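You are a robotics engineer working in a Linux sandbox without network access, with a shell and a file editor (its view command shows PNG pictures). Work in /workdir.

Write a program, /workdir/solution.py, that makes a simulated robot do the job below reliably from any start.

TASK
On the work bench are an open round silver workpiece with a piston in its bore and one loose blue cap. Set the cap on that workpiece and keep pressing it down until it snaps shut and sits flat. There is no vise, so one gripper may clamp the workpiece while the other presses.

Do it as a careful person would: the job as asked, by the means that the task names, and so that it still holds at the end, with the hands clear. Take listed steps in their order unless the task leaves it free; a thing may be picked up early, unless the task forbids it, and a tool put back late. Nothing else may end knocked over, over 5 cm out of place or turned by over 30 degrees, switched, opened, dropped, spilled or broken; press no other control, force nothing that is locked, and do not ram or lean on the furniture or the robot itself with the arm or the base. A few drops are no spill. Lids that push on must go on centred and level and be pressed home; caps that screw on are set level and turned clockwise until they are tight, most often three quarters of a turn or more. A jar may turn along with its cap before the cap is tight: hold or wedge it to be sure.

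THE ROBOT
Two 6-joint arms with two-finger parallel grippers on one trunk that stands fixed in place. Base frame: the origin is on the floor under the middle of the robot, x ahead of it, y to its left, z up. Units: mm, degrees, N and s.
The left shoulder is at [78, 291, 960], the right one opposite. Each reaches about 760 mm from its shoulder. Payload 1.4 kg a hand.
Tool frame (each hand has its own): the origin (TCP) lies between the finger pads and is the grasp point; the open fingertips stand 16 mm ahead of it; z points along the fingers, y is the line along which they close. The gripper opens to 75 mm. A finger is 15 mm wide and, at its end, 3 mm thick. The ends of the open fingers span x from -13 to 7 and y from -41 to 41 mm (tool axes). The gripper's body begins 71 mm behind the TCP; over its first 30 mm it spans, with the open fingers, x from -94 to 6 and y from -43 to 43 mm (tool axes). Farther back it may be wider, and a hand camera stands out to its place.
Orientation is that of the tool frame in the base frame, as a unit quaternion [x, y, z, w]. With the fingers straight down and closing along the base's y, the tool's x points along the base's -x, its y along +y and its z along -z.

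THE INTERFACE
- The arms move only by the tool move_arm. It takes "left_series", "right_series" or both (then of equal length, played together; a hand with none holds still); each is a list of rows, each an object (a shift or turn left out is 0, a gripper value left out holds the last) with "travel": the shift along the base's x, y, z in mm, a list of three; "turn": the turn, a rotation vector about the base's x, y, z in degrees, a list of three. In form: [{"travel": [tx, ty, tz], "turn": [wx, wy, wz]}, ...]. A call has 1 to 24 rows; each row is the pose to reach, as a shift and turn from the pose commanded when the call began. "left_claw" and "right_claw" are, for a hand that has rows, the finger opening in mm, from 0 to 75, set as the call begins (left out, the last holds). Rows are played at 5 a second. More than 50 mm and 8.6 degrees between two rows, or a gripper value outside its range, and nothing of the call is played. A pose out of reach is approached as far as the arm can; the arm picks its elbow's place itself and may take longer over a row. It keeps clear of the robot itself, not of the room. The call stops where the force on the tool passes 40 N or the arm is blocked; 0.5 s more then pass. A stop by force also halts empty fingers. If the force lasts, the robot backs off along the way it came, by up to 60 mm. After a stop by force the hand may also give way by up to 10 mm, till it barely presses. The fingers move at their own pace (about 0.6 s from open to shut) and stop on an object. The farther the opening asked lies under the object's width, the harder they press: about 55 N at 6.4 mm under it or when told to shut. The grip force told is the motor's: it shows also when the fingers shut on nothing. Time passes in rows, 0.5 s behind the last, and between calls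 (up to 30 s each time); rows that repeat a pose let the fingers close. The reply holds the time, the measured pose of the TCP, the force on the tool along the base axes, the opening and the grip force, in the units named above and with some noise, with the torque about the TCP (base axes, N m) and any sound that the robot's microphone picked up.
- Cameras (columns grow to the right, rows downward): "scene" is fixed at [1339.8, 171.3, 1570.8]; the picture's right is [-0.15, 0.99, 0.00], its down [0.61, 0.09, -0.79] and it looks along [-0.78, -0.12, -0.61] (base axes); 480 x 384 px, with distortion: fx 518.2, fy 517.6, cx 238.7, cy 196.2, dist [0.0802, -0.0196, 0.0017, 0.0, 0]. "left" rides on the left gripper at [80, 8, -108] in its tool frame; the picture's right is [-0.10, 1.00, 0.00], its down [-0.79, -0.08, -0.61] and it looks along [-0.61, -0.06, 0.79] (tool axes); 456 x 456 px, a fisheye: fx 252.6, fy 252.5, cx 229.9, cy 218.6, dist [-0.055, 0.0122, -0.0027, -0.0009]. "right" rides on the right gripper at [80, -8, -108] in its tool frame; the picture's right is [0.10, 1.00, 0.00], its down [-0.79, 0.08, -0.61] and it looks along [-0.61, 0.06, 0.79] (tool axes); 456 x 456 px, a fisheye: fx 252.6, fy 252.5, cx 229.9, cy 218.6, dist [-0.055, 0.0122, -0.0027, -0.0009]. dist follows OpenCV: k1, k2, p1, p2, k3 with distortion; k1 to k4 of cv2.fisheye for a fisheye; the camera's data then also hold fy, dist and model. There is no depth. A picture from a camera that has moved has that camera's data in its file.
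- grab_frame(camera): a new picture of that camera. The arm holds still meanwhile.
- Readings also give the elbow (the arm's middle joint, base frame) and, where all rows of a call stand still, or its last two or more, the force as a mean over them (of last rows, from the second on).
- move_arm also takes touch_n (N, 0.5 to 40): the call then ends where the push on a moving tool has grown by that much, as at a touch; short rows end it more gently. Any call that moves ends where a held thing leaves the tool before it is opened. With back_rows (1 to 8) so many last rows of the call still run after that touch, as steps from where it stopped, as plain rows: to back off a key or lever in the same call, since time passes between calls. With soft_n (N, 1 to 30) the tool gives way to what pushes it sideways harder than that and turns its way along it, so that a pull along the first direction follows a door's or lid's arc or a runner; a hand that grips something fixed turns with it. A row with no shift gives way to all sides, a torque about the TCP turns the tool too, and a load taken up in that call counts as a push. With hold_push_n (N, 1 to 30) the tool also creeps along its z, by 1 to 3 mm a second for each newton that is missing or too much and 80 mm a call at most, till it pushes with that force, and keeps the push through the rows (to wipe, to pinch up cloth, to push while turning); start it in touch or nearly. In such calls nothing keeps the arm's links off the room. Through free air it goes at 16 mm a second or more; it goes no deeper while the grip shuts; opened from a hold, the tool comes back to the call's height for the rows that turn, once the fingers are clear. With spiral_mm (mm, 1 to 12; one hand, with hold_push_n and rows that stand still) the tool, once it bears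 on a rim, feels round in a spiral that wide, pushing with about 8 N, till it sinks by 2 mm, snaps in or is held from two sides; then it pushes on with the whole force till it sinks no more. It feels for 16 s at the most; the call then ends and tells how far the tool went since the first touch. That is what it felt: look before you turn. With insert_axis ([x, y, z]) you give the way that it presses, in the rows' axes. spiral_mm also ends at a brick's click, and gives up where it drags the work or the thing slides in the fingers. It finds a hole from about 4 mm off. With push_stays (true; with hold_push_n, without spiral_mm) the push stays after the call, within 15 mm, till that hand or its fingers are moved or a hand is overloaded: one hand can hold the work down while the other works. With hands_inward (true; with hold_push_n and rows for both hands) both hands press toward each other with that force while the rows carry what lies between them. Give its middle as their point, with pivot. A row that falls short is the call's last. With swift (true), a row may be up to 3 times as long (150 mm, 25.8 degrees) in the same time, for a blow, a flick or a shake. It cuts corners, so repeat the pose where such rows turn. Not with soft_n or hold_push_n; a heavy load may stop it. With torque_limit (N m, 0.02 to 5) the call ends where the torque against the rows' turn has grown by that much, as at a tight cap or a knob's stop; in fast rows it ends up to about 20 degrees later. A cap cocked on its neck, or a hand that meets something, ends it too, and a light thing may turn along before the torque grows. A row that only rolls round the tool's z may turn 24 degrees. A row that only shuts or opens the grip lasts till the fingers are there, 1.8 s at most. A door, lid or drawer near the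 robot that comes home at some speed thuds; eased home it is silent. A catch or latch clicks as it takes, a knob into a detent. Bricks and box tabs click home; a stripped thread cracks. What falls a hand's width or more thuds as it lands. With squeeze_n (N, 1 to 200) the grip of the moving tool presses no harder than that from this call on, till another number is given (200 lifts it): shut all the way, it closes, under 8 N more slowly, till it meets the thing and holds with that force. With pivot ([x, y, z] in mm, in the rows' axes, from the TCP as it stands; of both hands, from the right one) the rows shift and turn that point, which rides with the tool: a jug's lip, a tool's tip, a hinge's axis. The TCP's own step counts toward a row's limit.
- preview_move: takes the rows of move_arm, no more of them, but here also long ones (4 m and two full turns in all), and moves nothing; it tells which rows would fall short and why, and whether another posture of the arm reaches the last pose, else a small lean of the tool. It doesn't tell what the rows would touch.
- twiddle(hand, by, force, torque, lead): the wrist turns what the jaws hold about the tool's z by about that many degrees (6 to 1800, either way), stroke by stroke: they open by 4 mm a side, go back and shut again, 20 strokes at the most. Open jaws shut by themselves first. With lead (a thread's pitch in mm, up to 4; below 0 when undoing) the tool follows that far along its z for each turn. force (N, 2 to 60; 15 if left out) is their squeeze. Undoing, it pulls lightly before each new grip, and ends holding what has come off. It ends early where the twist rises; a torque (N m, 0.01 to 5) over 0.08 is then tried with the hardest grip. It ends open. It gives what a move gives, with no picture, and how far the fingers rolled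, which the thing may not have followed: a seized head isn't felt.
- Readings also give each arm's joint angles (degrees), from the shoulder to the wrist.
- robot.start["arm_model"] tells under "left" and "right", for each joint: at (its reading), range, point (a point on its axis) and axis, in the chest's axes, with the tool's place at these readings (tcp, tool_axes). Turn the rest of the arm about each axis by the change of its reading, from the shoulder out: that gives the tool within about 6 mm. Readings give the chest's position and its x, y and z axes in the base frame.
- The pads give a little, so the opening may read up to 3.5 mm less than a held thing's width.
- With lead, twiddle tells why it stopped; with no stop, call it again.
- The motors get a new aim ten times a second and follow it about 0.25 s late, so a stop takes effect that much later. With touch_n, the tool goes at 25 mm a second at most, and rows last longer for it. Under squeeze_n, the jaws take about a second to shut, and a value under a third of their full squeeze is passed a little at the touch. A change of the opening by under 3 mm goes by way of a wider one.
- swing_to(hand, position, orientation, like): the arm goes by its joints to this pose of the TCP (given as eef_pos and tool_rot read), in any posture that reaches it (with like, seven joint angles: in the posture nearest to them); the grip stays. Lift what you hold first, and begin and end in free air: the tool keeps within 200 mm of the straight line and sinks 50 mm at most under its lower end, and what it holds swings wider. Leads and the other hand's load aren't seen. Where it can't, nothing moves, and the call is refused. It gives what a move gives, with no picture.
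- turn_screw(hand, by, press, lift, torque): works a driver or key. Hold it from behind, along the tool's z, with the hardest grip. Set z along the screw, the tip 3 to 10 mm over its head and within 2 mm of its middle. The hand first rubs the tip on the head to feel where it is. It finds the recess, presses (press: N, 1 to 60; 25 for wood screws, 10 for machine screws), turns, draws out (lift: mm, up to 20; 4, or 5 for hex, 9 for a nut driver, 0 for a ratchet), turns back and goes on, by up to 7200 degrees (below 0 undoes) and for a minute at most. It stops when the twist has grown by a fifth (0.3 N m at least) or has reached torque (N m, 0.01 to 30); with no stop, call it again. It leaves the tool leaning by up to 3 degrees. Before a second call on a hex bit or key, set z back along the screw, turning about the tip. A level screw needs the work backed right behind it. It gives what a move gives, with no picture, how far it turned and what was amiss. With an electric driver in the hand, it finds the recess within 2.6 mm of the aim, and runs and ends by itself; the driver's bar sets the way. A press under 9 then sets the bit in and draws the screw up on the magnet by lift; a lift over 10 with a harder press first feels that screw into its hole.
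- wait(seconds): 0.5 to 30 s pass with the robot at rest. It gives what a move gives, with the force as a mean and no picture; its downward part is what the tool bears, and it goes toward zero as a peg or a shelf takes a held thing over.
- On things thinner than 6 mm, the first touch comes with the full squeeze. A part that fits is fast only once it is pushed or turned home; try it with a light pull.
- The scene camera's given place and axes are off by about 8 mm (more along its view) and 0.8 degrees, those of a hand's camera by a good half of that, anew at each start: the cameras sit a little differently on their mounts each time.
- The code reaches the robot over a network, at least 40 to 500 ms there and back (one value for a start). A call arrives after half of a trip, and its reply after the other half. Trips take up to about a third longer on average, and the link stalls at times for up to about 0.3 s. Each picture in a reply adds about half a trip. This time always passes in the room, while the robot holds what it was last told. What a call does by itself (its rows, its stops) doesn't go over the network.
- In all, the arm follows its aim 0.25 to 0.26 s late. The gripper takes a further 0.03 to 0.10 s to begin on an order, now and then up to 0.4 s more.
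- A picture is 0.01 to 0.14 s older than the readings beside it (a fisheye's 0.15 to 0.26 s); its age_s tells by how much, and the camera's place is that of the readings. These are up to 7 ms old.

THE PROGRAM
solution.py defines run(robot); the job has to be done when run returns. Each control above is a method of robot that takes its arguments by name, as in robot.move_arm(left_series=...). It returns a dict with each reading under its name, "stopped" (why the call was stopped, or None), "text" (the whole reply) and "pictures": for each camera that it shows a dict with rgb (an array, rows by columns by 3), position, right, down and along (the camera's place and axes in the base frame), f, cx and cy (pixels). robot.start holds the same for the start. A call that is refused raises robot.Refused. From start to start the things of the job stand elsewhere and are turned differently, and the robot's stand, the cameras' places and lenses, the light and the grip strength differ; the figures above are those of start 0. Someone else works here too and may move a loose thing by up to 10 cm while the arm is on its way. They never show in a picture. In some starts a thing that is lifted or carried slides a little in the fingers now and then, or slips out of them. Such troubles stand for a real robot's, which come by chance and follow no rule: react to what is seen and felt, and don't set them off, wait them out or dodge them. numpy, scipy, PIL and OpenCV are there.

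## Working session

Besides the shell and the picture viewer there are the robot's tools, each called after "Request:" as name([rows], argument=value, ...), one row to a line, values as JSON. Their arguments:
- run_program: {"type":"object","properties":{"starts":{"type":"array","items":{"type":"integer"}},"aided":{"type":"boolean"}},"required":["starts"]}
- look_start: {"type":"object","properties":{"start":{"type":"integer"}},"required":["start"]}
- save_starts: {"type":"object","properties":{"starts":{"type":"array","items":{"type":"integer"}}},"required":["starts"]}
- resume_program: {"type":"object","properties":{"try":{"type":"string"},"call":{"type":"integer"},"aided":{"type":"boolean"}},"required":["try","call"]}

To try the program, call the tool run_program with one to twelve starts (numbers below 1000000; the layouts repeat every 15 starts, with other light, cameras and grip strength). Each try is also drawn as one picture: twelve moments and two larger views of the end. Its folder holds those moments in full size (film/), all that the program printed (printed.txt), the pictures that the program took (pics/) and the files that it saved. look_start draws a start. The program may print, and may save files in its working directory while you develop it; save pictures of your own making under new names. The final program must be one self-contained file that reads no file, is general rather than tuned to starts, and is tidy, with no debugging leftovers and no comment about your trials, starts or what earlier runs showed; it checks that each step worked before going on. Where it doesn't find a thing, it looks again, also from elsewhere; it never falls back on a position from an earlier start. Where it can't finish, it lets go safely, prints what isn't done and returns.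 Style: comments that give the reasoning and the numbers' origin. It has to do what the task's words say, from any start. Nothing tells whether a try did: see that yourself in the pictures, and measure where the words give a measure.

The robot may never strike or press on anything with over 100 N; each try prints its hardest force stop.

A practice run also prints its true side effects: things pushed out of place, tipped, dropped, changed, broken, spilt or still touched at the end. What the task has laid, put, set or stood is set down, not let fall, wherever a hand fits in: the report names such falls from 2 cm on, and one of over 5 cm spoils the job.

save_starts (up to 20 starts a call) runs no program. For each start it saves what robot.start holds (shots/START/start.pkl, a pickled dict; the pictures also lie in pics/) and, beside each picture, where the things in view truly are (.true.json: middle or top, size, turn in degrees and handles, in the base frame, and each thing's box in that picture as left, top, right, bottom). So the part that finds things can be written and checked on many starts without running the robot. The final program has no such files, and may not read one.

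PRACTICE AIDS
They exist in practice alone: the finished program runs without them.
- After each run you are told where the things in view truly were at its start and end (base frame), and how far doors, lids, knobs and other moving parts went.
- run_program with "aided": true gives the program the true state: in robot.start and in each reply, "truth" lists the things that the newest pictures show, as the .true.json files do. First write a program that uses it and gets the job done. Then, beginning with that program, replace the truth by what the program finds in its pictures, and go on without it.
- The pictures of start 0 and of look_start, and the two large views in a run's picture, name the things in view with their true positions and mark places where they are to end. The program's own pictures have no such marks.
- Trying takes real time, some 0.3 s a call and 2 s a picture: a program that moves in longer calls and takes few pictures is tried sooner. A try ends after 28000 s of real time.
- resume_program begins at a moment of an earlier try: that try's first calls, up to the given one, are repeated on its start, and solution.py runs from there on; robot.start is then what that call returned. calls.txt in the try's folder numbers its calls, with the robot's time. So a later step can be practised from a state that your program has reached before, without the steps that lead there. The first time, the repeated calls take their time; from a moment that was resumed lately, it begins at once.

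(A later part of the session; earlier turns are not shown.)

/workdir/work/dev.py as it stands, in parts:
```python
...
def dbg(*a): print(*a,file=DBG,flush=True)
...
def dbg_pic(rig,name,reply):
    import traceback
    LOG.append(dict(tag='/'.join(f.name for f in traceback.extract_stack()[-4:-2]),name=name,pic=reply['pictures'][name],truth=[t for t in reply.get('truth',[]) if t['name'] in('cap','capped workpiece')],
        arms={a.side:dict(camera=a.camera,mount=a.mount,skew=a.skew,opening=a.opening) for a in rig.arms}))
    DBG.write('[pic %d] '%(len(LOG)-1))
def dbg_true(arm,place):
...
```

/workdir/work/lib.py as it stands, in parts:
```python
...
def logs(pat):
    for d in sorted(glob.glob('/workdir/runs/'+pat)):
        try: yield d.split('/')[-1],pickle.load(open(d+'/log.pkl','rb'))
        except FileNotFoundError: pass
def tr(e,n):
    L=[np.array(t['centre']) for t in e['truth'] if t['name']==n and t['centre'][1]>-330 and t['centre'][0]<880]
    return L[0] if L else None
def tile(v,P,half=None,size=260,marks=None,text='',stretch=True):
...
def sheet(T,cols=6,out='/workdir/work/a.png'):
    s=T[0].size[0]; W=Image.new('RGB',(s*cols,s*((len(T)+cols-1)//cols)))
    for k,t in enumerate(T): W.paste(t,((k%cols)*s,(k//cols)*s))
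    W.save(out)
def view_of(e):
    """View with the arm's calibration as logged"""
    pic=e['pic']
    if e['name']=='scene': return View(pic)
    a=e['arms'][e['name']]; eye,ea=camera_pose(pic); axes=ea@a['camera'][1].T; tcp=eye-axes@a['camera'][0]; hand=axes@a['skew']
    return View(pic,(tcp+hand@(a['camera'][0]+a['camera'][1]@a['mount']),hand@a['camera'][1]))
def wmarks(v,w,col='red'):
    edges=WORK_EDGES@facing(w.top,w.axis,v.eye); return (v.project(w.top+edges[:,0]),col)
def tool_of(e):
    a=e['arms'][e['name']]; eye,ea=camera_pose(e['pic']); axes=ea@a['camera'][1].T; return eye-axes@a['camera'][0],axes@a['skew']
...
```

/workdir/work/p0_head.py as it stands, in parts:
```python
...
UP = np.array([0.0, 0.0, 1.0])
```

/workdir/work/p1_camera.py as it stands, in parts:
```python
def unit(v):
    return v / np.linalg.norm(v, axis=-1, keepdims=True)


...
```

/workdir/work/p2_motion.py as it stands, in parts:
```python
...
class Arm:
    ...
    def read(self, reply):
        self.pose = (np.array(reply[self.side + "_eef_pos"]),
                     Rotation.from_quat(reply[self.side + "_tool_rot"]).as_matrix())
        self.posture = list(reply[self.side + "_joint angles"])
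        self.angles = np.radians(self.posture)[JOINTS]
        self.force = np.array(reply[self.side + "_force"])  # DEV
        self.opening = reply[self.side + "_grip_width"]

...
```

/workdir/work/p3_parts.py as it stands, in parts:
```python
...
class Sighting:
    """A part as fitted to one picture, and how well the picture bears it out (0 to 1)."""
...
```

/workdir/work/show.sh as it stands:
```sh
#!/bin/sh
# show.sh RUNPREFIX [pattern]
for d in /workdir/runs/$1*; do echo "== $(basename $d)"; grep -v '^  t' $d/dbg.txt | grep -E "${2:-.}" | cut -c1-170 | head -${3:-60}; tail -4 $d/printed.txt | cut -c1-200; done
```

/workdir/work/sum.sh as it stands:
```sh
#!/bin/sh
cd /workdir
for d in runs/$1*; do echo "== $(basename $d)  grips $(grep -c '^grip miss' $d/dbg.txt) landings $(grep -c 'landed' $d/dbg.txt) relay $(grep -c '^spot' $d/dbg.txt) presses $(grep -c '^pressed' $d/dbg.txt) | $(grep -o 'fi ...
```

Request:
run_program(starts=[117,118,119,120,121,122,123,124,125,126,127,128], aided=true)

```text
start 117: the program ran to its end; ended at 146 s after 81 calls; force stops 0; side effects: none; picture: runs/052_start117/film.png
truly, at the start (base frame, mm): capped workpiece middle [600.0, 89.0, 797.0], turned -90.0 degrees; cap middle [610.0, -80.0, 791.0], turned -90.0 degrees; fitted piston middle [600.0, 89.0, 800.0], turned -170.0 degrees
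truly, at the end (base frame, mm): capped workpiece middle [599.0, 89.0, 797.0], turned -90.0 degrees; cap middle [599.0, 89.0, 813.0], turned -76.0 degrees; fitted piston middle [599.0, 89.0, 800.0], turned -169.0 degrees
truly, parts that move: measure button slides from 0 (shut) to 4 (open) mm: -0 at the start, -0 to -0 on the way, -0 at the end; kitchen scale tare button slides from 0 (shut) to 2 (open) mm: -0 at the start, -0 to -0 on the way, -0 at the end
Done: the cap has snapped shut and sits flat.

start 118: the program ran to its end; ended at 194 s after 99 calls; force stops 0; side effects: none; picture: runs/052_start118/film.png
truly, at the start (base frame, mm): capped workpiece middle [683.0, 50.0, 797.0], turned -90.0 degrees; cap middle [660.0, -80.0, 791.0], turned -90.0 degrees; fitted piston middle [683.0, 50.0, 800.0], turned -170.0 degrees
truly, at the end (base frame, mm): capped workpiece middle [681.0, 51.0, 797.0], turned -90.0 degrees; cap middle [681.0, 51.0, 813.0], turned -74.0 degrees
Done: the cap has snapped shut and sits flat.

start 119: the program ran to its end; ended at 194 s after 95 calls; force stops 0; side effects: none; picture: runs/052_start119/film.png
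truly, at the start (base frame, mm): capped workpiece middle [683.0, 50.0, 797.0], turned -90.0 degrees; fitted piston middle [683.0, 50.0, 800.0], turned -170.0 degrees; cap middle [660.0, -80.0, 791.0], turned -90.0 degrees
truly, at the end (base frame, mm): capped workpiece middle [680.0, 51.0, 797.0], turned -90.0 degrees; cap middle [680.0, 51.0, 813.0], turned -75.0 degrees
truly, parts that move: kitchen scale tare button slides from 0 (shut) to 2 (open) mm: -0 at the start, -0 to -0 on the way, -0 at the end; measure button slides from 0 (shut) to 4 (open) mm: -0 at the start, -0 to -0 on the way, -0 at the end
Done: the cap has snapped shut and sits flat.

start 120: the program ran to its end; ended at 282 s after 163 calls; force stops 0; side effects: none; picture: runs/052_start120/film.png
truly, at the start (base frame, mm): capped workpiece middle [656.0, 100.0, 797.0], turned -90.0 degrees; fitted piston middle [656.0, 100.0, 800.0], turned -170.0 degrees; cap middle [710.0, -30.0, 791.0], turned -90.0 degrees
truly, at the end (base frame, mm): capped workpiece middle [655.0, 101.0, 797.0], turned -90.0 degrees; cap middle [655.0, 101.0, 813.0], turned -77.0 degrees
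truly, parts that move: kitchen scale tare button slides from 0 (shut) to 2 (open) mm: -0 at the start, -0 to -0 on the way, -0 at the end
Done: the cap has snapped shut and sits flat.

start 121: the program ran to its end; ended at 187 s after 105 calls; force stops 0; side effects: none; picture: runs/052_start121/film.png
truly, at the start (base frame, mm): capped workpiece middle [700.0, 78.0, 797.0], turned -90.0 degrees; fitted piston middle [700.0, 78.0, 800.0], turned -170.0 degrees
truly, at the end (base frame, mm): capped workpiece middle [698.0, 80.0, 797.0], turned -89.0 degrees; cap middle [698.0, 80.0, 813.0], turned -75.0 degrees
Done: the cap has snapped shut and sits flat.

start 122: the program ran to its end; ended at 426 s after 281 calls; force stops 0; side effects: none; picture: runs/052_start122/film.png
truly, at the start (base frame, mm): capped workpiece middle [564.0, 0.0, 797.0], turned -90.0 degrees; fitted piston middle [564.0, 0.0, 800.0], turned -170.0 degrees; cap middle [610.0, -130.0, 791.0], turned -90.0 degrees
truly, at the end (base frame, mm): capped workpiece middle [557.0, -3.0, 797.0], turned -89.0 degrees; cap middle [557.0, -3.0, 813.0], turned -78.0 degrees; fitted piston middle [557.0, -4.0, 800.0], turned -168.0 degrees
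truly, parts that move: kitchen scale tare button slides from 0 (shut) to 2 (open) mm: -0 at the start, -0 to -0 on the way, -0 at the end; left press button slides from 0 (shut) to 4 (open) mm: -0 at the start, -0 to -0 on the way, -0 at the end; measure button slides from 0 (shut) to 4 (open) mm: -0 at the start, -0 to -0 on the way, -0 at the end
Done: the cap has snapped shut and sits flat.

start 123: the program ran to its end; ended at 192 s after 108 calls; force stops 0; side effects: none; picture: runs/052_start123/film.png
truly, at the start (base frame, mm): capped workpiece middle [573.0, 50.0, 797.0], turned -90.0 degrees; fitted piston middle [573.0, 50.0, 800.0], turned -170.0 degrees; cap middle [610.0, -80.0, 791.0], turned -90.0 degrees
truly, at the end (base frame, mm): capped workpiece middle [572.0, 50.0, 797.0], turned -92.0 degrees; cap middle [572.0, 50.0, 813.0], turned -110.0 degrees; fitted piston middle [571.0, 50.0, 800.0], turned -169.0 degrees
truly, parts that move: kitchen scale tare button slides from 0 (shut) to 2 (open) mm: -0 at the start, -0 to -0 on the way, -0 at the end
Done: the cap has snapped shut and sits flat.

start 124: the program ran to its end; ended at 169 s after 99 calls; force stops 0; side effects: none; picture: runs/052_start124/film.png
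truly, at the start (base frame, mm): capped workpiece middle [556.0, 50.0, 797.0], turned -90.0 degrees; cap middle [610.0, -80.0, 791.0], turned -90.0 degrees; fitted piston middle [556.0, 50.0, 800.0], turned -170.0 degrees
truly, at the end (base frame, mm): capped workpiece middle [555.0, 51.0, 797.0], turned -90.0 degrees; cap middle [555.0, 51.0, 813.0], turned -76.0 degrees; fitted piston middle [555.0, 52.0, 800.0], turned -169.0 degrees
truly, parts that move: kitchen scale tare button slides from 0 (shut) to 2 (open) mm: -0 at the start, -0 to -0 on the way, -0 at the end
Done: the cap has snapped shut and sits flat.

start 125: the program ran to its end; ended at 111 s after 55 calls; force stops 0; side effects: none; picture: runs/052_start125/film.png
truly, at the start (base frame, mm): capped workpiece middle [672.0, 0.0, 797.0], turned -90.0 degrees; cap middle [660.0, -130.0, 791.0], turned -90.0 degrees; fitted piston middle [672.0, 0.0, 800.0], turned -170.0 degrees
truly, at the end (base frame, mm): capped workpiece middle [669.0, 0.0, 797.0], turned -88.0 degrees; cap middle [669.0, 0.0, 813.0], turned -79.0 degrees
Done: the cap has snapped shut and sits flat.

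start 126: the program ran to its end; ended at 105 s after 65 calls; force stops 0; side effects: none; picture: runs/052_start126/film.png
truly, at the start (base frame, mm): capped workpiece middle [566.0, 50.0, 797.0], turned -90.0 degrees; cap middle [610.0, -80.0, 791.0], turned -90.0 degrees; fitted piston middle [566.0, 50.0, 800.0], turned -170.0 degrees
truly, at the end (base frame, mm): capped workpiece middle [571.0, 54.0, 797.0], turned -89.0 degrees; cap middle [571.0, 54.0, 813.0], turned -78.0 degrees; fitted piston middle [571.0, 54.0, 800.0], turned -168.0 degrees
truly, parts that move: kitchen scale tare button slides from 0 (shut) to 2 (open) mm: -0 at the start, -0 to -0 on the way, -0 at the end
Done: the cap has snapped shut and sits flat.

start 127: the program ran to its end; ended at 121 s after 59 calls; force stops 0; side effects: none; picture: runs/052_start127/film.png
truly, at the start (base frame, mm): capped workpiece middle [621.0, 50.0, 797.0], turned -90.0 degrees; fitted piston middle [621.0, 50.0, 800.0], turned -170.0 degrees; cap middle [660.0, -80.0, 791.0], turned -90.0 degrees
truly, at the end (base frame, mm): capped workpiece middle [619.0, 48.0, 797.0], turned -90.0 degrees; cap middle [619.0, 48.0, 813.0], turned -78.0 degrees; fitted piston middle [618.0, 48.0, 800.0], turned -169.0 degrees
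truly, parts that move: kitchen scale tare button slides from 0 (shut) to 2 (open) mm: -0 at the start, -0 to -0 on the way, -0 at the end
Done: the cap has snapped shut and sits flat.

start 128: the program ran to its end; ended at 128 s after 67 calls; force stops 0; side effects: none; picture: runs/052_start128/film.png
truly, at the start (base frame, mm): capped workpiece middle [603.0, 50.0, 797.0], turned -90.0 degrees; fitted piston middle [603.0, 50.0, 800.0], turned -170.0 degrees
truly, at the end (base frame, mm): capped workpiece middle [601.0, 49.0, 797.0], turned -91.0 degrees; cap middle [601.0, 49.0, 813.0], turned -78.0 degrees; fitted piston middle [601.0, 49.0, 800.0], turned -169.0 degrees
truly, parts that move: kitchen scale tare button slides from 0 (shut) to 2 (open) mm: -0 at the start, -0 to -0 on the way, -0 at the end
Done: the cap has snapped shut and sits flat.
```

```bash
cd /workdir; sh work/sum.sh 052; cat work/x8.py; cat work/t51.py
```

```text
== 052_start117  grips 4 landings 1 relay 0 presses 1 |  [1.1 1.1] 1.00 gap 0.0 2.27 TRUE [ 0.  0. -3.] tilt 0 W [599.  89.]
== 052_start118  grips 4 landings 1 relay 1 presses 1 |  [1.2 0.2] 1.00 gap 0.1 2.51 TRUE [ 0.  0. -3.] tilt 0 W [681.  51.]
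== 052_start119  grips 3 landings 1 relay 1 presses 1 |  [0.7 0.2] 0.97 gap -0.2 3.16 TRUE [ 0.  0. -3.] tilt 0 W [680.  51.]
== 052_start120  grips 9 landings 1 relay 1 presses 1 |  [0.8 0.1] 1.00 gap 0.2 2.44 TRUE [ 0.  0. -3.] tilt 0 W [655. 101.]
[pic 11] !! setback the cap is not in the fingers
== 052_start121  grips 3 landings 1 relay 1 presses 2 |  [0.9 0.2] 1.00 gap 0.2 2.43 TRUE [ 0.  0. -3.] tilt 0 W [698.  80.]
== 052_start122  grips 3 landings 2 relay 1 presses 2 |  [-0.1  1. ] 1.00 gap -0.1 1.68 TRUE [ 0.  0. -3.] tilt 0 W [557.  -3.
!! setback the workpiece is out of sight
!! setback the right hand is held up
!! setback the right hand is held up
!! setback the right hand is held up
go gave up [-0.9 -0.3  0. ]
!! setback the cap has missed the bore
!! setback the right hand is held up
== 052_start123  grips 3 landings 1 relay 0 presses 1 |  [0.3 0.6] 1.00 gap 0.7 1.62 TRUE [ 0.  0. -3.] tilt 0 W [572.  50.]
!! stopped in row 5 (right hand): the held thing left the tool; the commanded pose is now the measured one ['stopped in row 5 (right hand): the held t
!! setback stopped in row 5 (right hand): the held thing left the tool; the commanded pose is now the measured one
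[pic 6] !! setback the cap is not in the fingers
!! stopped in row 5 (right hand): the held thing left the tool; the commanded pose is now the measured one ['stopped in row 5 (right hand): the held t
!! setback stopped in row 5 (right hand): the held thing left the tool; the commanded pose is now the measured one
[pic 11] !! setback the cap is not in the fingers
== 052_start124  grips 3 landings 1 relay 0 presses 1 |  [0.6 0.8] 1.00 gap 0.4 1.75 TRUE [ 0.  0. -3.] tilt 0 W [555.  51.]
!! stopped in row 10 (right hand): the held thing left the tool; the commanded pose is now the measured one ['stopped in row 10 (right hand): the held
!! setback stopped in row 10 (right hand): the held thing left the tool; the commanded pose is now the measured one
[pic 8] !! setback the cap is not in the fingers
== 052_start125  grips 1 landings 1 relay 0 presses 1 |  [0.9 0.9] 1.00 gap 0.3 2.07 TRUE [ 0.  0. -3.] tilt 0 W [669.   0.]
== 052_start126  grips 1 landings 1 relay 0 presses 1 |  [0.9 0.8] 1.00 gap 0.2 2.26 TRUE [ 0.  0. -3.] tilt 0 W [571.  54.]
== 052_start127  grips 1 landings 1 relay 0 presses 1 |  [0.9 0.3] 1.00 gap 0.0 2.78 TRUE [ 0.  0. -3.] tilt 0 W [619.  48.]
== 052_start128  grips 2 landings 1 relay 0 presses 1 |  [1.3 1.3] 1.00 gap -0.1 2.80 TRUE [ 0.  0. -3.] tilt 0 W [601.  49.]

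# practice harness: let the cap fall once, somewhere on its way onto the workpiece
_swing = Rig.swing
def swing_and_drop(self, arm, place):
    if getattr(self, 'dropped', False): return _swing(self, arm, place)
    self.dropped = True
    rng = np.random.default_rng(int(abs(self.robot.start['left_eef_pos'][0]) * 10) + SEED)
    off = rng.uniform(*DROP_RANGE)
    way = level(arm.tcp - place); side = np.cross(UP, arm.heading(place))
    _swing(self, arm, place + side * np.sign(way @ side) * off)
    dbg('DROP at', off, level(arm.tcp - place))
    self.move({arm: arm.aim}, claws={arm: 50.0}, rest=3); self.move({arm: arm.aim}, claws={arm: 0.0}, rest=3)
    raise Setback('dropped')
Rig.swing = swing_and_drop
import re,glob,os,numpy as np
n=0
for d in sorted(glob.glob('/workdir/runs/0[2-9]*'))+sorted(glob.glob('/workdir/runs/1*')):
    f=d+'/dbg.txt'
    if not os.path.exists(f): continue
    prev=None
    for l in open(f):
        if l.startswith(('sag','landed','DROP')) or 'cap [' in l: prev=None if not l.startswith('landed') else 'x'
        if 'left the tool' in l and 'setback' in l: print(os.path.basename(d),'LEFT', prev)
        m=re.search(r'held \[(.*?)\] \[(.*?)\] ([\d.]+)(?: depth ([-\d.]+))?',l)
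        if m and not isinstance(prev,str):
            h=np.array(m.group(1).split(),float); n+=1
            if prev is not None and np.linalg.norm(h-prev[0])>1.8: print(os.path.basename(d),prev,'->',h,m.group(2),m.group(3),m.group(4))
            prev=(h,m.group(4))
print(n)
```

```bash
cd /workdir; sh work/show.sh 052_start122 . 120
```

```text
== 052_start122
[pic 0] mount right [ 0.5  8.4 -1.8] 0.94
[pic 1] mount left [-3.  -1.   6.1] 0.92
survey [ 622.  -124.7  804.1] [(array([578. ,   9.9, 807.8]), 0.77), (array([583.3, -12.8, 832.3]), 0.77)]
[pic 2] cap [ 618.6 -125.5  807. ] [-0.8 -1.1] 1.00 skew [0. 0. 0.] TRUE [   5.2 -137.8  -25. ] tilt 0 W [564.   0.]
work [571.2   5.8 816.3] 0.73 
lean least 25.0 wanted 33.5 to place 33.5
[pic 3] cap [ 614.8 -125.4  805.2] [-1.6  0.1] 0.99 skew [0. 0. 0.] TRUE [   4.9 -137.8  -25. ] tilt 0 W [564.   0.]
work [566.6   4.  817.6] 0.73 
lean least 22.5 wanted 32.0 to place 32.0
[pic 4] cap [ 612.1 -123.5  805.7] [-0.1 -0.1] 0.99 skew [-0.5  1.5  0.3] TRUE [   4.2 -137.8  -25. ] tilt 0 W [564.   0.]
work [566.    7.2 817.2] 0.71 
lean least 22.0 wanted 32.0 to place 32.0
grip miss [-1.4 -0.3  1.4]
sag [0.  0.4 0.9]
[pic 5] held [ 3.8 -0.  11.2] [0.4 0.4] 0.95 depth 5.2
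[pic 6] held [ 3.2 -0.  12.9] [-0.1 -0.4] 0.95 depth 4.1
work [564.5   9.1 818.2] 0.70 
[pic 7] held [ 3.3  0.  12.7] [ 0.1 -0.3] 0.98 depth 4.2
work [565.7  13.5 816.2] 0.67 
offset [-11.3  -2.4  13.2] TRUE [-9.6 -2.3 12. ] tilt 1 W [564.   0.]
[pic 8] held [ 3.2  0.1 12.8] [-0.1  0.5] 0.98 depth 4.2
work [562.4  10.2 813.7] 0.63 (array([563.9,  11.4, 811.7]), '0.65')
offset [-5.5  1.   8.6] TRUE [-7.5  1.1  4. ] tilt 1 W [564.   0.]
[pic 9] held [ 3.3  0.1 12.8] [0.3 0.7] 0.97 depth 4.1
work [552.1   3.9 813.9] 0.59 (array([551.1,   3.3, 815.3]), '0.59')
offset [-2.3  0.   7.7] TRUE [-11.1   1.    1. ] tilt 1 W [564.   0.]
[pic 10] held [ 3.4  0.1 12.7] [1.1 1.6] 0.97 depth 4.2
work [552.5   5.1 811.2] 0.39 (array([660.7,  60.4, 814.8]), '0.41')
!! setback the workpiece is out of sight
[pic 11] held [ 3.4  0.1 12.6] [1.3 1.7] 0.96 depth 4.2
spot [ 612.  -187.6  786. ]
[pic 12] mount right [ 0.6  8.2 -1. ] 0.97
[pic 13] mount left [-3.  -0.9  6.1] 0.98
survey [ 620.5 -191.   799.3] [(array([571.3,   2.9, 807. ]), 0.66), (array([590.9, -38.2, 808.3]), 0.72)]
[pic 14] cap [ 618.1 -186.5  803.1] [ 0.2 -0.1] 0.99 skew [-0.4  1.7  0.3] TRUE [   9.  -196.7  -25. ] tilt 0 W [564.   0.]
work [568.9   6.1 813. ] 0.69 
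lean least 20.0 wanted 32.0 to place 32.0
[pic 15] cap [ 615.8 -185.   803.4] [0.3 0.2] 0.99 skew [-0.4  1.7  0.3] TRUE [   8.3 -196.8  -25. ] tilt 0 W [564.   0.]
work [564.8   6.6 815.1] 0.52 (array([565. ,   7.2, 814.8]), '0.52')
lean least 20.0 wanted 32.0 to place 32.0
[pic 16] cap [ 615. -185.  804.] [0.1 0.2] 1.00 skew [-0.5  1.4  0.3] TRUE [   8.3 -196.8  -25. ] tilt 0 W [564.   0.]
work [564.6   3.8 817.9] 0.38 (array([ 545.2, -139.6,  811.5]), '0.32')
lean least 19.5 wanted 32.0 to place 32.0
grip miss [1.2 0.8 1.3]
sag [-1.3  0.3  1.4]
[pic 17] held [ 2.7  0.1 12.9] [-0.  -0.6] 0.99 depth 4.3
[pic 18] cap [ 614.9 -184.1  803.8] [-0.2 -0.5] 1.00 skew [-0.6  1.3  0.4] TRUE [   8.  -196.8  -25. ] tilt 0 W [564.   0.]
work [567.5  10.  814.1] 0.28 (array([ 544.4, -135.7,  809.1]), '0.28')
lean least 19.5 wanted 32.0 to place 32.0
grip miss [-1.  -0.4  0.1]
sag [-1.  -0.3  0. ]
[pic 19] held [ 1.3  0.1 11.8] [-0.2  0.3] 0.96 depth 6.0
[pic 20] held [ 0.8  0.2 13.5] [-0.5 -0.5] 0.99 depth 4.8
work [570.2  17.8 811.9] 0.71 
[pic 21] held [ 1.   0.1 13.4] [-2.2 -1.6] 1.00 depth 4.7
work [568.8  15.4 814.9] 0.77 
offset [-5.8  2.  11.2] TRUE [0.2 2.2 8. ] tilt 2 W [564.   0.]
[pic 22] held [ 1.1  0.3 12.9] [-0.9 -0. ] 1.00 depth 5.2
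work [564.2  10.6 812.5] 0.74 
offset [-3.6  2.   7.3] TRUE [-2.   2.4  1. ] tilt 1 W [564.   0.]
[pic 23] held [ 0.9  0.4 13.3] [-0.6  0.5] 0.98 depth 4.9
work [565.1   9.  808.9] 0.59 (array([568.3,  12.4, 807.8]), '0.58')
offset [-6.   1.9  9.3] TRUE [-7.5  1.1  1. ] tilt 0 W [564.   0.]
[pic 24] held [ 1.   0.3 13.2] [0.  0.1] 0.99 depth 4.9
work [557.1   4.6 809.4] 0.65 
offset [-3.7 -0.5  9.8] TRUE [-10.   -0.9   0. ] tilt 1 W [564.   0.]
!! setback the right hand is held up
[pic 25] held [ 1.   0.2 13.3] [0.1 0.1] 0.99 depth 4.8
[pic 26] held [ 1.2  0.2 12.9] [0.9 0.8] 1.00 depth 5.1
work [553.2   3.8 813.1] 0.67 
[pic 27] held [ 1.3  0.2 12.9] [1.9 1.5] 0.99 depth 5.0
work [538.7  -2.9 814.8] 0.43 (array([664.5,  61.7, 813.5]), '0.40')
[pic 28] held [ 1.1  0.3 13.1] [3.1 2.2] 0.98 depth 5.0
work [560.3   8.6 805.6] 0.58 (array([560.3,   8.6, 805.6]), '0.58')
!! setback the right hand is held up
[pic 29] held [ 0.9  0.2 13.5] [-1.  -0.7] 1.00 depth 4.8
[pic 30] held [ 0.9  0.3 13.5] [-0.8 -0.5] 1.00 depth 4.8
work [564.1  10.9 805.4] 0.63 (array([564.1,  10.9, 805.4]), '0.63')
!! setback the right hand is held up
[pic 31] held [ 1.   0.3 13. ] [-1.2 -0.2] 1.00 depth 5.2
[pic 32] held [ 1.   0.3 12.9] [-1.2 -0.1] 0.99 depth 5.2
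work [564.1  11.2 809.9] 0.67 
[pic 33] held [ 0.9  0.3 13.4] [-0.6 -0.3] 1.00 depth 4.8
work [551.7   5.8 813. ] 0.65 
offset [ 0.8 -1.4  6.6] TRUE [-9.4 -0.   0. ] tilt 0 W [564.   0.]
go gave up [-0.9 -0.3  0. ]
[pic 34] held [ 1.2  0.3 12.7] [0.1 1.3] 1.00 depth 5.3
work [551.5   6.4 809.7] 0.43 (array([660.7, 105.4, 813.5]), '0.37')
offset [-5.4 -0.3  7.7] TRUE [-17.5   0.3   1. ] tilt 1 W [563.   0.]
[pic 35] landed [ 0.  -1.   8.2] Fz 4.9 TRUE [-12.5   0.7   0. ] tilt 1 W [563.   0.]
 draw [-0.2 -0.6  7.9] Fz 3.6 
 draw [ 0.1 -0.8  7.7] Fz 2.4 
 draw [ 0.9 -0.6  7.5] Fz 3.3 
 draw [ 1.4 -0.1  7.6] Fz 2.8 
 draw [3.9 0.  7.5] Fz 2.6 
[pic 36] drawn [3.9 0.  7.5] Fz 2.6 TRUE [-8.9  0.8  0. ] tilt 1 W [563.   0.]
[pic 37] held [ 1.1  0.2 12.9] [0.9 0.7] 0.98 depth 5.2
pressed 13 False gap -2.7 tilt 1.1 [ 3.2 -0.   8.1] Fz 2.3 TRUE [-8.9  0.8  0. ] tilt 1 W [563.   0.]
!! setback the cap has missed the bore
[pic 38] held [ 1.1  0.2 13. ] [0.5 0.6] 0.98 depth 5.1
[pic 39] held [ 0.9  0.3 13.3] [0.9 1. ] 0.99 depth 4.9
work [567.7  15.1 805.4] 0.58 (array([567.7,  15.1, 805.4]), '0.58')
!! setback the right hand is held up
[pic 40] held [ 0.9  0.2 13.2] [-0.9 -0.7] 0.95 depth 5.0
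[pic 41] held [ 0.9  0.2 13.2] [-0.7 -0.6] 0.95 depth 5.0
work [566.2  13.3 815.1] 0.79 
[pic 42] held [ 0.7  0.2 13.6] [ 0.2 -0.3] 1.00 depth 4.8
work [566.5  12.3 816.8] 0.86 
offset [3.  0.7 4.8] TRUE [4.1 1.  4. ] tilt 1 W [563.   0.]
[pic 43] landed [5.8 2.2 1.2] Fz 2.4 TRUE [5.5 1.3 0. ] tilt 1 W [564.   0.]
 draw [6.  0.5 1. ] Fz 4.2 
 draw [5.9 0.2 1. ] Fz 4.4 
 draw [5.8 0.2 1. ] Fz 4.3 
 draw [5.7 0.6 1.1] Fz 2.6 
 draw [5.5 0.3 1.3] Fz 2.8 
 draw [5.  0.7 1. ] Fz 3.3 
 draw [3.7 0.4 1.2] Fz 3.1 
 draw [2.  0.1 1. ] Fz 3.4 
 draw [1.5 0.4 1. ] Fz 4.0 
 draw [-1.2 -0.4 -0.6] Fz 2.9 
Done: the cap has snapped shut and sits flat.
```

```bash
cd /workdir; sh work/show.sh 052_start120 'held|grip miss|sag|cap \[|!!' 70; sh work/show.sh 052_start123 'held|grip miss|sag|cap \[|!!' 40
```

```text
== 052_start120
[pic 2] cap [715.4 -27.9 790. ] [ 0.4 -0. ] 1.00 skew [0. 0. 0.] TRUE [   0.  -140.8  -25. ] tilt 0 W [656. 100.]
[pic 3] cap [716.  -26.6 793.7] [-0.3 -0.4] 1.00 skew [0. 0. 0.] TRUE [  -0.2 -140.8  -25. ] tilt 0 W [656. 100.]
[pic 4] cap [717.  -25.7 795.2] [-1.2 -1. ] 0.93 skew [ 0.2  0.4 -0.2] TRUE [  -0.3 -140.8  -25. ] tilt 0 W [656. 100.]
grip miss [0.2 0.4 0.9]
sag [-0.8  0.7 -0.2]
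[pic 5] held [-1.4 -0.1 10.3] [-0.4 -0.6] 0.92 depth 9.4
[pic 6] cap [719.6 -25.2 795.4] [0.6 0.7] 0.83 skew [ 0.5  1.9 -0.6] TRUE [   0.2 -139.8  -25. ] tilt 0 W [656. 100.]
grip miss [ 0.1  0.2 -1.5]
sag [-1.  -0.4 -3.7]
[pic 7] held [-2.4  0.   7. ] [3.3 1.1] 0.80 depth 11.9
[pic 8] cap [719.1 -24.  795.8] [3.3 1.6] 0.88 skew [ 0.2  1.  -0.3] TRUE [  -1.  -139.5  -25. ] tilt 0 W [656. 100.]
grip miss [-0.8 -0.4  0.3]
sag [0.6 0.3 4.8]
[pic 9] held [ 0.  -0.1  8.2] [-0.9 -1.2] 0.75 depth 9.3
[pic 10] cap [716.  -26.3 796.6] [-2.8 -1.6] 0.88 skew [ 0.1 -2.6 -0.1] TRUE [  -1.7 -139.1  -25. ] tilt 0 W [656. 100.]
grip miss [-0.1  0.6 -1.5]
sag [1.  1.2 9.3]
[pic 11] !! setback the cap is not in the fingers
[pic 12] cap [712.6 -28.7 790.5] [1.  0.1] 1.00 skew [ 0.3  0.6 -0.5] TRUE [  -1.5 -139.1  -25. ] tilt 0 W [656. 100.]
[pic 13] cap [714.6 -28.6 794.9] [0.2 0.5] 1.00 skew [ 0.3  0.6 -0.5] TRUE [  -1.4 -139.1  -25. ] tilt 0 W [656. 100.]
[pic 14] cap [715.8 -27.6 794.9] [ 0.  -0.2] 1.00 skew [ 0.1  0.2 -0.2] TRUE [  -1.5 -139.1  -25. ] tilt 0 W [656. 100.]
grip miss [ 0.5  0.5 -0.6]
sag [ 0.8 -0.4 -4.4]
[pic 15] held [-2.9  0.2  7.1] [-1.  -0.5] 0.83 depth 12.5
[pic 16] cap [718.2 -28.3 796.6] [-1.7 -0.7] 0.87 skew [ 0.2  0.3 -0.3] TRUE [  -0.3 -139.5  -25. ] tilt 0 W [656. 100.]
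grip miss [ 0.3 -0.3  0. ]
sag [-0.6 -1.  -0.5]
[pic 17] held [-1.1 -0.2  9.2] [-0.2 -0.6] 0.94 depth 9.8
[pic 18] cap [718.9 -28.7 795.6] [2.3 1.5] 0.76 skew [ 0.2  2.1 -0.3] TRUE [  -0.9 -141.3  -25. ] tilt 0 W [656. 100.]
grip miss [0.7 0.6 1.6]
sag [-1.3 -0.5 -0.7]
[pic 19] held [-1.8 -0.1 10.8] [-1.2 -1.7] 0.85 depth 9.3
[pic 20] cap [717.3 -29.1 796. ] [-0.2 -0.4] 0.78 skew [-0.1 -0.6  0.1] TRUE [  -1.3 -142.2  -25. ] tilt 0 W [656. 100.]
grip miss [-0.6 -0.2 -0.6]
sag [ 0.1 -0.   2.9]
[pic 21] held [ 1.8  0.2 11.7] [1.  0.2] 0.81 depth 5.9
[pic 22] cap [658.4  17.4 794.1] [1.6 2.3] 0.94 skew [0. 0. 0.] TRUE [ 33.3 -72.8 -25. ] tilt 0 W [656. 100.]
[pic 23] cap [658.1  18.6 797.1] [1.  3.2] 0.94 skew [0. 0. 0.] TRUE [ 33.1 -72.8 -25. ] tilt 0 W [656. 100.]
[pic 24] cap [660.6  23.8 797.7] [-0.4 -0.3] 0.92 skew [-2.3  0.4  2.4] TRUE [ 32.5 -73.1 -25. ] tilt 0 W [656. 100.]
grip miss [-0.4  0.9 -0.9]
sag [-0.1  0.9 -0.4]
[pic 25] held [ 0.2 -0.2 10.9] [-0.2 -0.5] 0.93 depth 7.7
[pic 26] held [ 0.1 -0.3 11.8] [ 1.1 -0.6] 0.85 depth 7.2
[pic 27] held [-0.  -0.3 12.1] [ 1.  -0.2] 0.85 depth 7.1
[pic 28] held [ 0.1 -0.3 12. ] [ 1.1 -0.3] 0.84 depth 7.0
!!  ['heard: snap']
[pic 31] held [ 0.  -0.3 12. ] [ 0.3 -0.1] 0.93 depth 7.1
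Done: the cap has snapped shut and sits flat.
== 052_start123
[pic 2] cap [614.8 -76.6 793.7] [ 0.2 -0.2] 0.99 skew [0. 0. 0.] TRUE [ -14.2 -134.4  -25. ] tilt 0 W [573.  50.]
[pic 3] cap [613.5 -77.6 795.5] [0.2 0.2] 1.00 skew [0. 0. 0.] TRUE [ -14.1 -134.4  -25. ] tilt 0 W [573.  50.]
[pic 4] cap [613.4 -77.1 796.2] [0.3 0.5] 1.00 skew [-0.1 -0.2  0.1] TRUE [ -14.2 -134.4  -25. ] tilt 0 W [573.  50.]
grip miss [ 0.   0.3 -1.2]
sag [ 0.  -1.  -0.6]
[pic 5] held [ 1.4 -0.1 10.7] [-0.6 -0.9] 0.92 depth 7.0
!! stopped in row 5 (right hand): the held thing left the tool; the commanded pose is now the measured one ['stopped in row 5 (right hand): the held thing left the tool; 
!! setback stopped in row 5 (right hand): the held thing left the tool; the commanded pose is now the measured one
[pic 6] !! setback the cap is not in the fingers
[pic 7] cap [618.6 -50.3 794.6] [ 1.2 -0.1] 0.98 skew [-0.4 -0.7  0.3] TRUE [  -6.7 -113.1  -25. ] tilt 0 W [573.  50.]
[pic 8] cap [616.5 -51.9 796.2] [ 0.1 -0.3] 1.00 skew [-0.4 -0.7  0.3] TRUE [  -6.6 -113.1  -25. ] tilt 0 W [573.  50.]
[pic 9] cap [616.2 -52.8 796.4] [0.1 0. ] 1.00 skew [-0.1 -0.7  0.1] TRUE [  -6.5 -113.1  -25. ] tilt 0 W [573.  50.]
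grip miss [-0.5 -0.2  1.4]
sag [-2.4 -0.8  0.6]
[pic 10] held [ 0.  -0.2 13.4] [-0.7 -0.4] 0.96 depth 5.8
!! stopped in row 5 (right hand): the held thing left the tool; the commanded pose is now the measured one ['stopped in row 5 (right hand): the held thing left the tool; 
!! setback stopped in row 5 (right hand): the held thing left the tool; the commanded pose is now the measured one
[pic 11] !! setback the cap is not in the fingers
[pic 12] cap [625.4 -84.5 793.8] [ 1.7 -0.2] 1.00 skew [-0.1 -0.7  0.1] TRUE [  -6.4 -143.1  -25. ] tilt 0 W [573.  50.]
[pic 13] cap [622.9 -86.2 795.6] [-0.4  0.1] 1.00 skew [-0.1 -0.7  0.1] TRUE [  -6.2 -143.1  -25. ] tilt 0 W [573.  50.]
[pic 14] cap [622.4 -86.  795.8] [0. 0.] 0.99 skew [-0.3 -0.4  0.3] TRUE [  -6.3 -143.1  -25. ] tilt 0 W [573.  50.]
grip miss [-0.7 -1.   1.5]
sag [-2.  -2.8 -0.1]
[pic 15] held [-0.5 -0.1 11.5] [0.1 0.1] 0.86 depth 7.6
[pic 16] held [-1.9 -0.  13.3] [-0.1 -0.9] 0.94 depth 7.1
[pic 17] held [-2.  -0.2 13.6] [-1.5 -0. ] 0.97 depth 6.9
[pic 18] held [-1.9 -0.2 13.6] [-0.6 -0.1] 0.94 depth 6.9
[pic 19] held [-1.6 -0.2 12.9] [-0.7 -0.2] 0.96 depth 7.2
[pic 20] held [-1.8 -0.3 13.3] [-0.8 -0.2] 0.98 depth 7.0
[pic 21] held [-1.7 -0.2 13.1] [-0.6  0.1] 0.95 depth 7.1
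!!  ['heard: snap']
[pic 24] held [-1.5 -0.2 12.5] [0.4 0.1] 0.98 depth 7.5
Done: the cap has snapped shut and sits flat.
```

```bash
cd /workdir/work; cat t26.py; cat > t61.py <<'E'
from lib import *
import re
run=sys.argv[1]; idx=list(map(int,sys.argv[2].split(',')))
txt=open(glob.glob('/workdir/runs/'+run)[0]+'/dbg.txt').read()
T=[]
for n,L in logs(run):
    for i in idx:
        seg=txt[txt.index('[pic %d]'%i):]
        w=np.array(re.search(r'work \[(.*?)\]',seg).group(1).split(),float)
        v=view_of(L[i]); W=Sighting(w,UP,0)
        T.append(tile(v,w-UP*8,marks=[wmarks(v,W)],text=str(i),size=330)); T.append(tile(v,w-UP*8,text=str(i),size=330))
sheet(T,4)
E
python3 t61.py 052_start122 7,8,9,10,24,34
```

```text
from lib import *
for name,L in logs(sys.argv[1]):
    T=[]
    for i in map(int,sys.argv[2].split(',')):
        e=L[i]; print(i,e['name'],e['tag'],'age',e['pic'].get('age_s'),'true cap',tr(e,'cap'),'eye',np.array(e['pic']['position']),'along',np.round(e['pic']['along'],2).tolist())
        v=View(e['pic']); im=Image.fromarray(e['pic']['rgb']); dr=ImageDraw.Draw(im)
        for n,c in(('cap','red'),('capped workpiece','lime')):
            if tr(e,n) is not None:
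                u=v.project(tr(e,n)); dr.ellipse([u[0]-3,u[1]-3,u[0]+3,u[1]+3],outline=c)
        im=im.rotate(180); ImageDraw.Draw(im).text((2,2),str(i),fill='yellow'); T.append(im.resize((456,456)))
    sheet(T,3)
```

View /workdir/work/a.png

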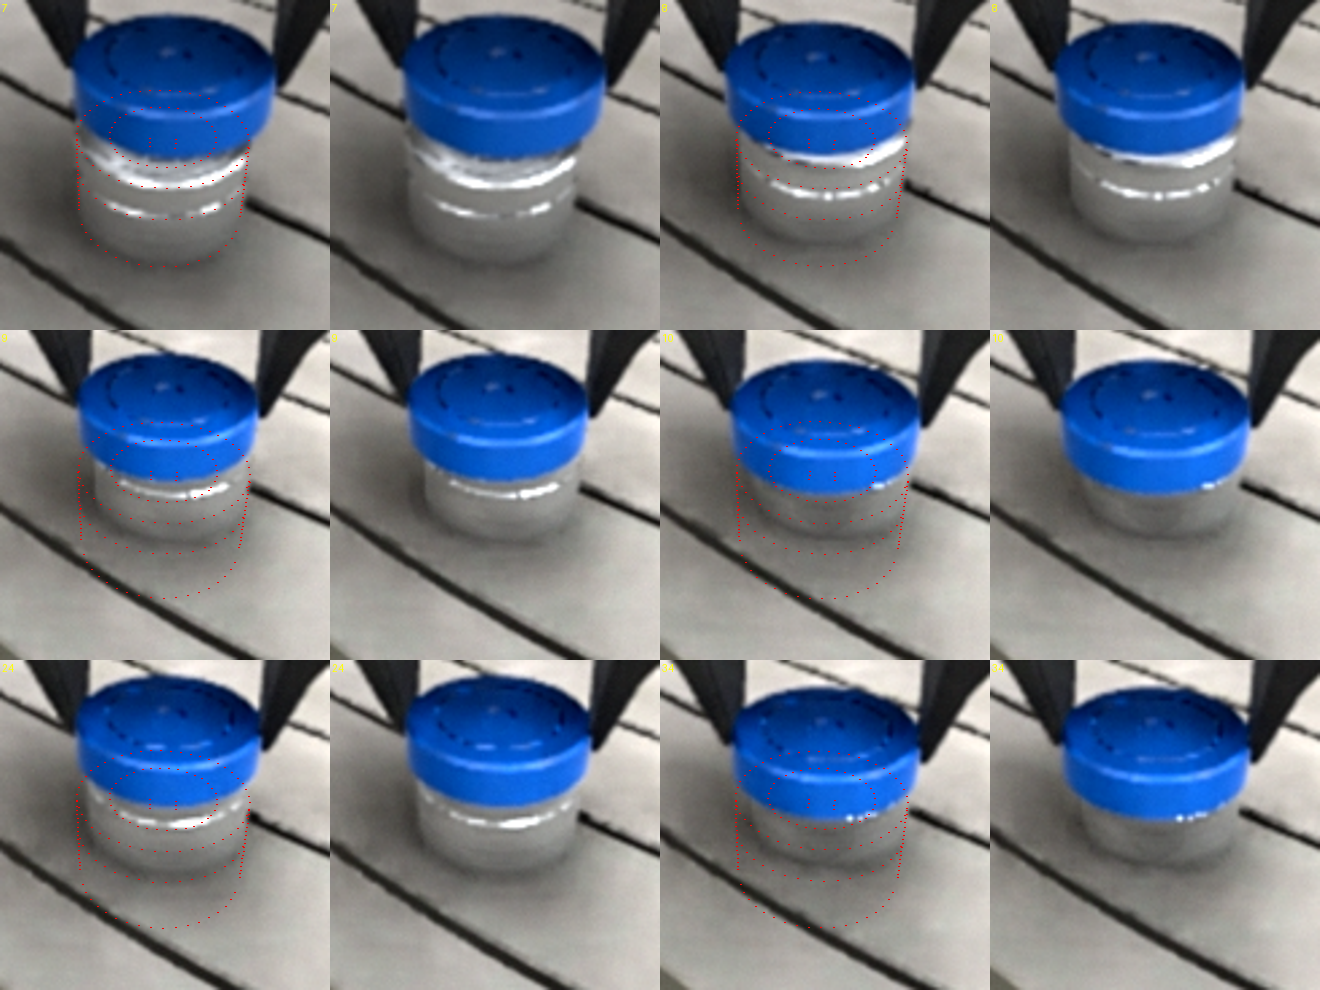

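```bash
cd /workdir/work; cat > t62.py <<'E'
# collect align sequences: view, held cap estimate, true work in the view's frame, logged work estimate
from lib import *
import re
S=[]
for name,L in list(logs('04[6-9]*'))+list(logs('0[5-9]*')):
    txt=open('/workdir/runs/'+name+'/dbg.txt').read(); seq=[]; last=None
    for i,e in enumerate(L):
        a=txt.index('[pic %d]'%i); b=txt.find('[pic %d]'%(i+1)); seg=txt[a:b if b>0 else None]
        m=re.search(r'\nwork \[(.*?)\]',seg)
        w=np.array(m.group(1).split(),float) if m else None
        h=re.search(r'held \[(.*?)\]',seg)
        if 'align' in e['tag'] and h and m and tr(e,'cap') is not None and tr(e,'capped workpiece') is not None:
            tcp,hand=tool_of(e); cap=tcp+hand@np.array(h.group(1).split(),float)
            true=cap-(tr(e,'cap')-tr(e,'capped workpiece'))+UP*6
            seq.append(dict(run=name,i=i,e=e,cap=cap,true=true,logged=w,first='offset' not in seg,tcp=tcp,before=last))
        elif seq: S.append(seq); seq=[]
        if w is not None: last=w
    if seq: S.append(seq)
pickle.dump(S,open('align.pkl','wb')); print(len(S),sum(map(len,S)))
R=[]
for seq in S:
    for d in seq:
        v=view_of(d['e']); ray=unit(d['true']-v.eye); side=unit(np.cross(UP,ray)); up=np.cross(ray,side)
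        # compare relative to the cap, along the true line of sight
        r=np.array([ray,side,up])@(d['logged']-d['true']); off=d['cap']-d['true']
        R.append(np.r_[r,np.linalg.norm(off[:2]),off[2]-13])
        if abs(r[2])>3.5 and R[-1][3]<25: print(d['run'],d['i'],R[-1])
R=np.array(R); k=R[:,3]<25
print(k.sum(),np.percentile(R[k,:3],[2,16,50,84,98],axis=0).T)
E
python3 t62.py
```

```text
95 318
046_start2 19 [-9.3  2.1 -8.6  9.5  5. ]
046_start2 20 [-16.6   3.6 -11.7  16.2   1. ]
046_start2 21 [-14.6   4.9 -16.3  21.   -1. ]
046_start2 22 [-20.6   3.7 -18.   24.6   0. ]
046_start2 26 [ -6.3   2.2 -10.   11.7   1. ]
046_start2 27 [-11.9   4.8 -15.5  18.8   1. ]
046_start2 28 [-19.4   3.6 -16.1  24.6   0. ]
046_start2 40 [-14.3   2.4  -9.   10.8   4. ]
046_start2 81 [-2.6  0.9 -7.5 10.8  6. ]
046_start2 82 [-0.6  1.2 -8.9 13.   2. ]
046_start4 20 [ 0.9  0.2 -5.   8.9  5. ]
047_start12 17 [-5.5 -0.7 -6.6  9.4  5. ]
047_start12 18 [-13.9  -2.3 -11.3  13.9   1. ]
047_start12 19 [-10.   -2.  -12.   18.7   1. ]
047_start12 24 [ 1.6  0.2 -5.9 16.5  9. ]
051_start107 8 [ 2.5  0.6 -5.1  4.1  2. ]
051_start107 9 [ 2.4 -0.  -8.   6.7  1. ]
052_start122 8 [ 0.1  0.2 -5.5  7.6  4. ]
052_start122 9 [-10.4   1.4 -11.   11.2   1. ]
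052_start122 10 [ -7.9   1.8 -12.1  17.    1. ]
052_start122 22 [ 1.6  0.2 -5.1  3.2  1. ]
052_start122 23 [ 2.4 -1.  -8.5  7.6  1. ]
052_start122 24 [ -5.8   0.1 -12.1  10.    0. ]
052_start122 26 [-10.7   1.4 -11.7  15.8   4. ]
052_start122 27 [-25.1   3.9 -17.7  24.7   1. ]
052_start122 30 [  4.6   0.1 -11.5  10.8   2. ]
052_start122 32 [ 3.1 -0.5 -7.5  4.2  1. ]
052_start122 33 [-10.9   2.3 -11.1   9.4   0. ]
052_start122 34 [ -9.1   1.4 -12.2  17.5   1. ]
052_start122 39 [ 9.7  1.1 -7.3 12.1  5. ]
250 [[-14.4  -2.8  -0.8   1.6   4. ]
 [ -1.   -0.3   0.2   0.7   3.6]
 [-12.3  -1.2  -0.    2.2   3.1]]
```

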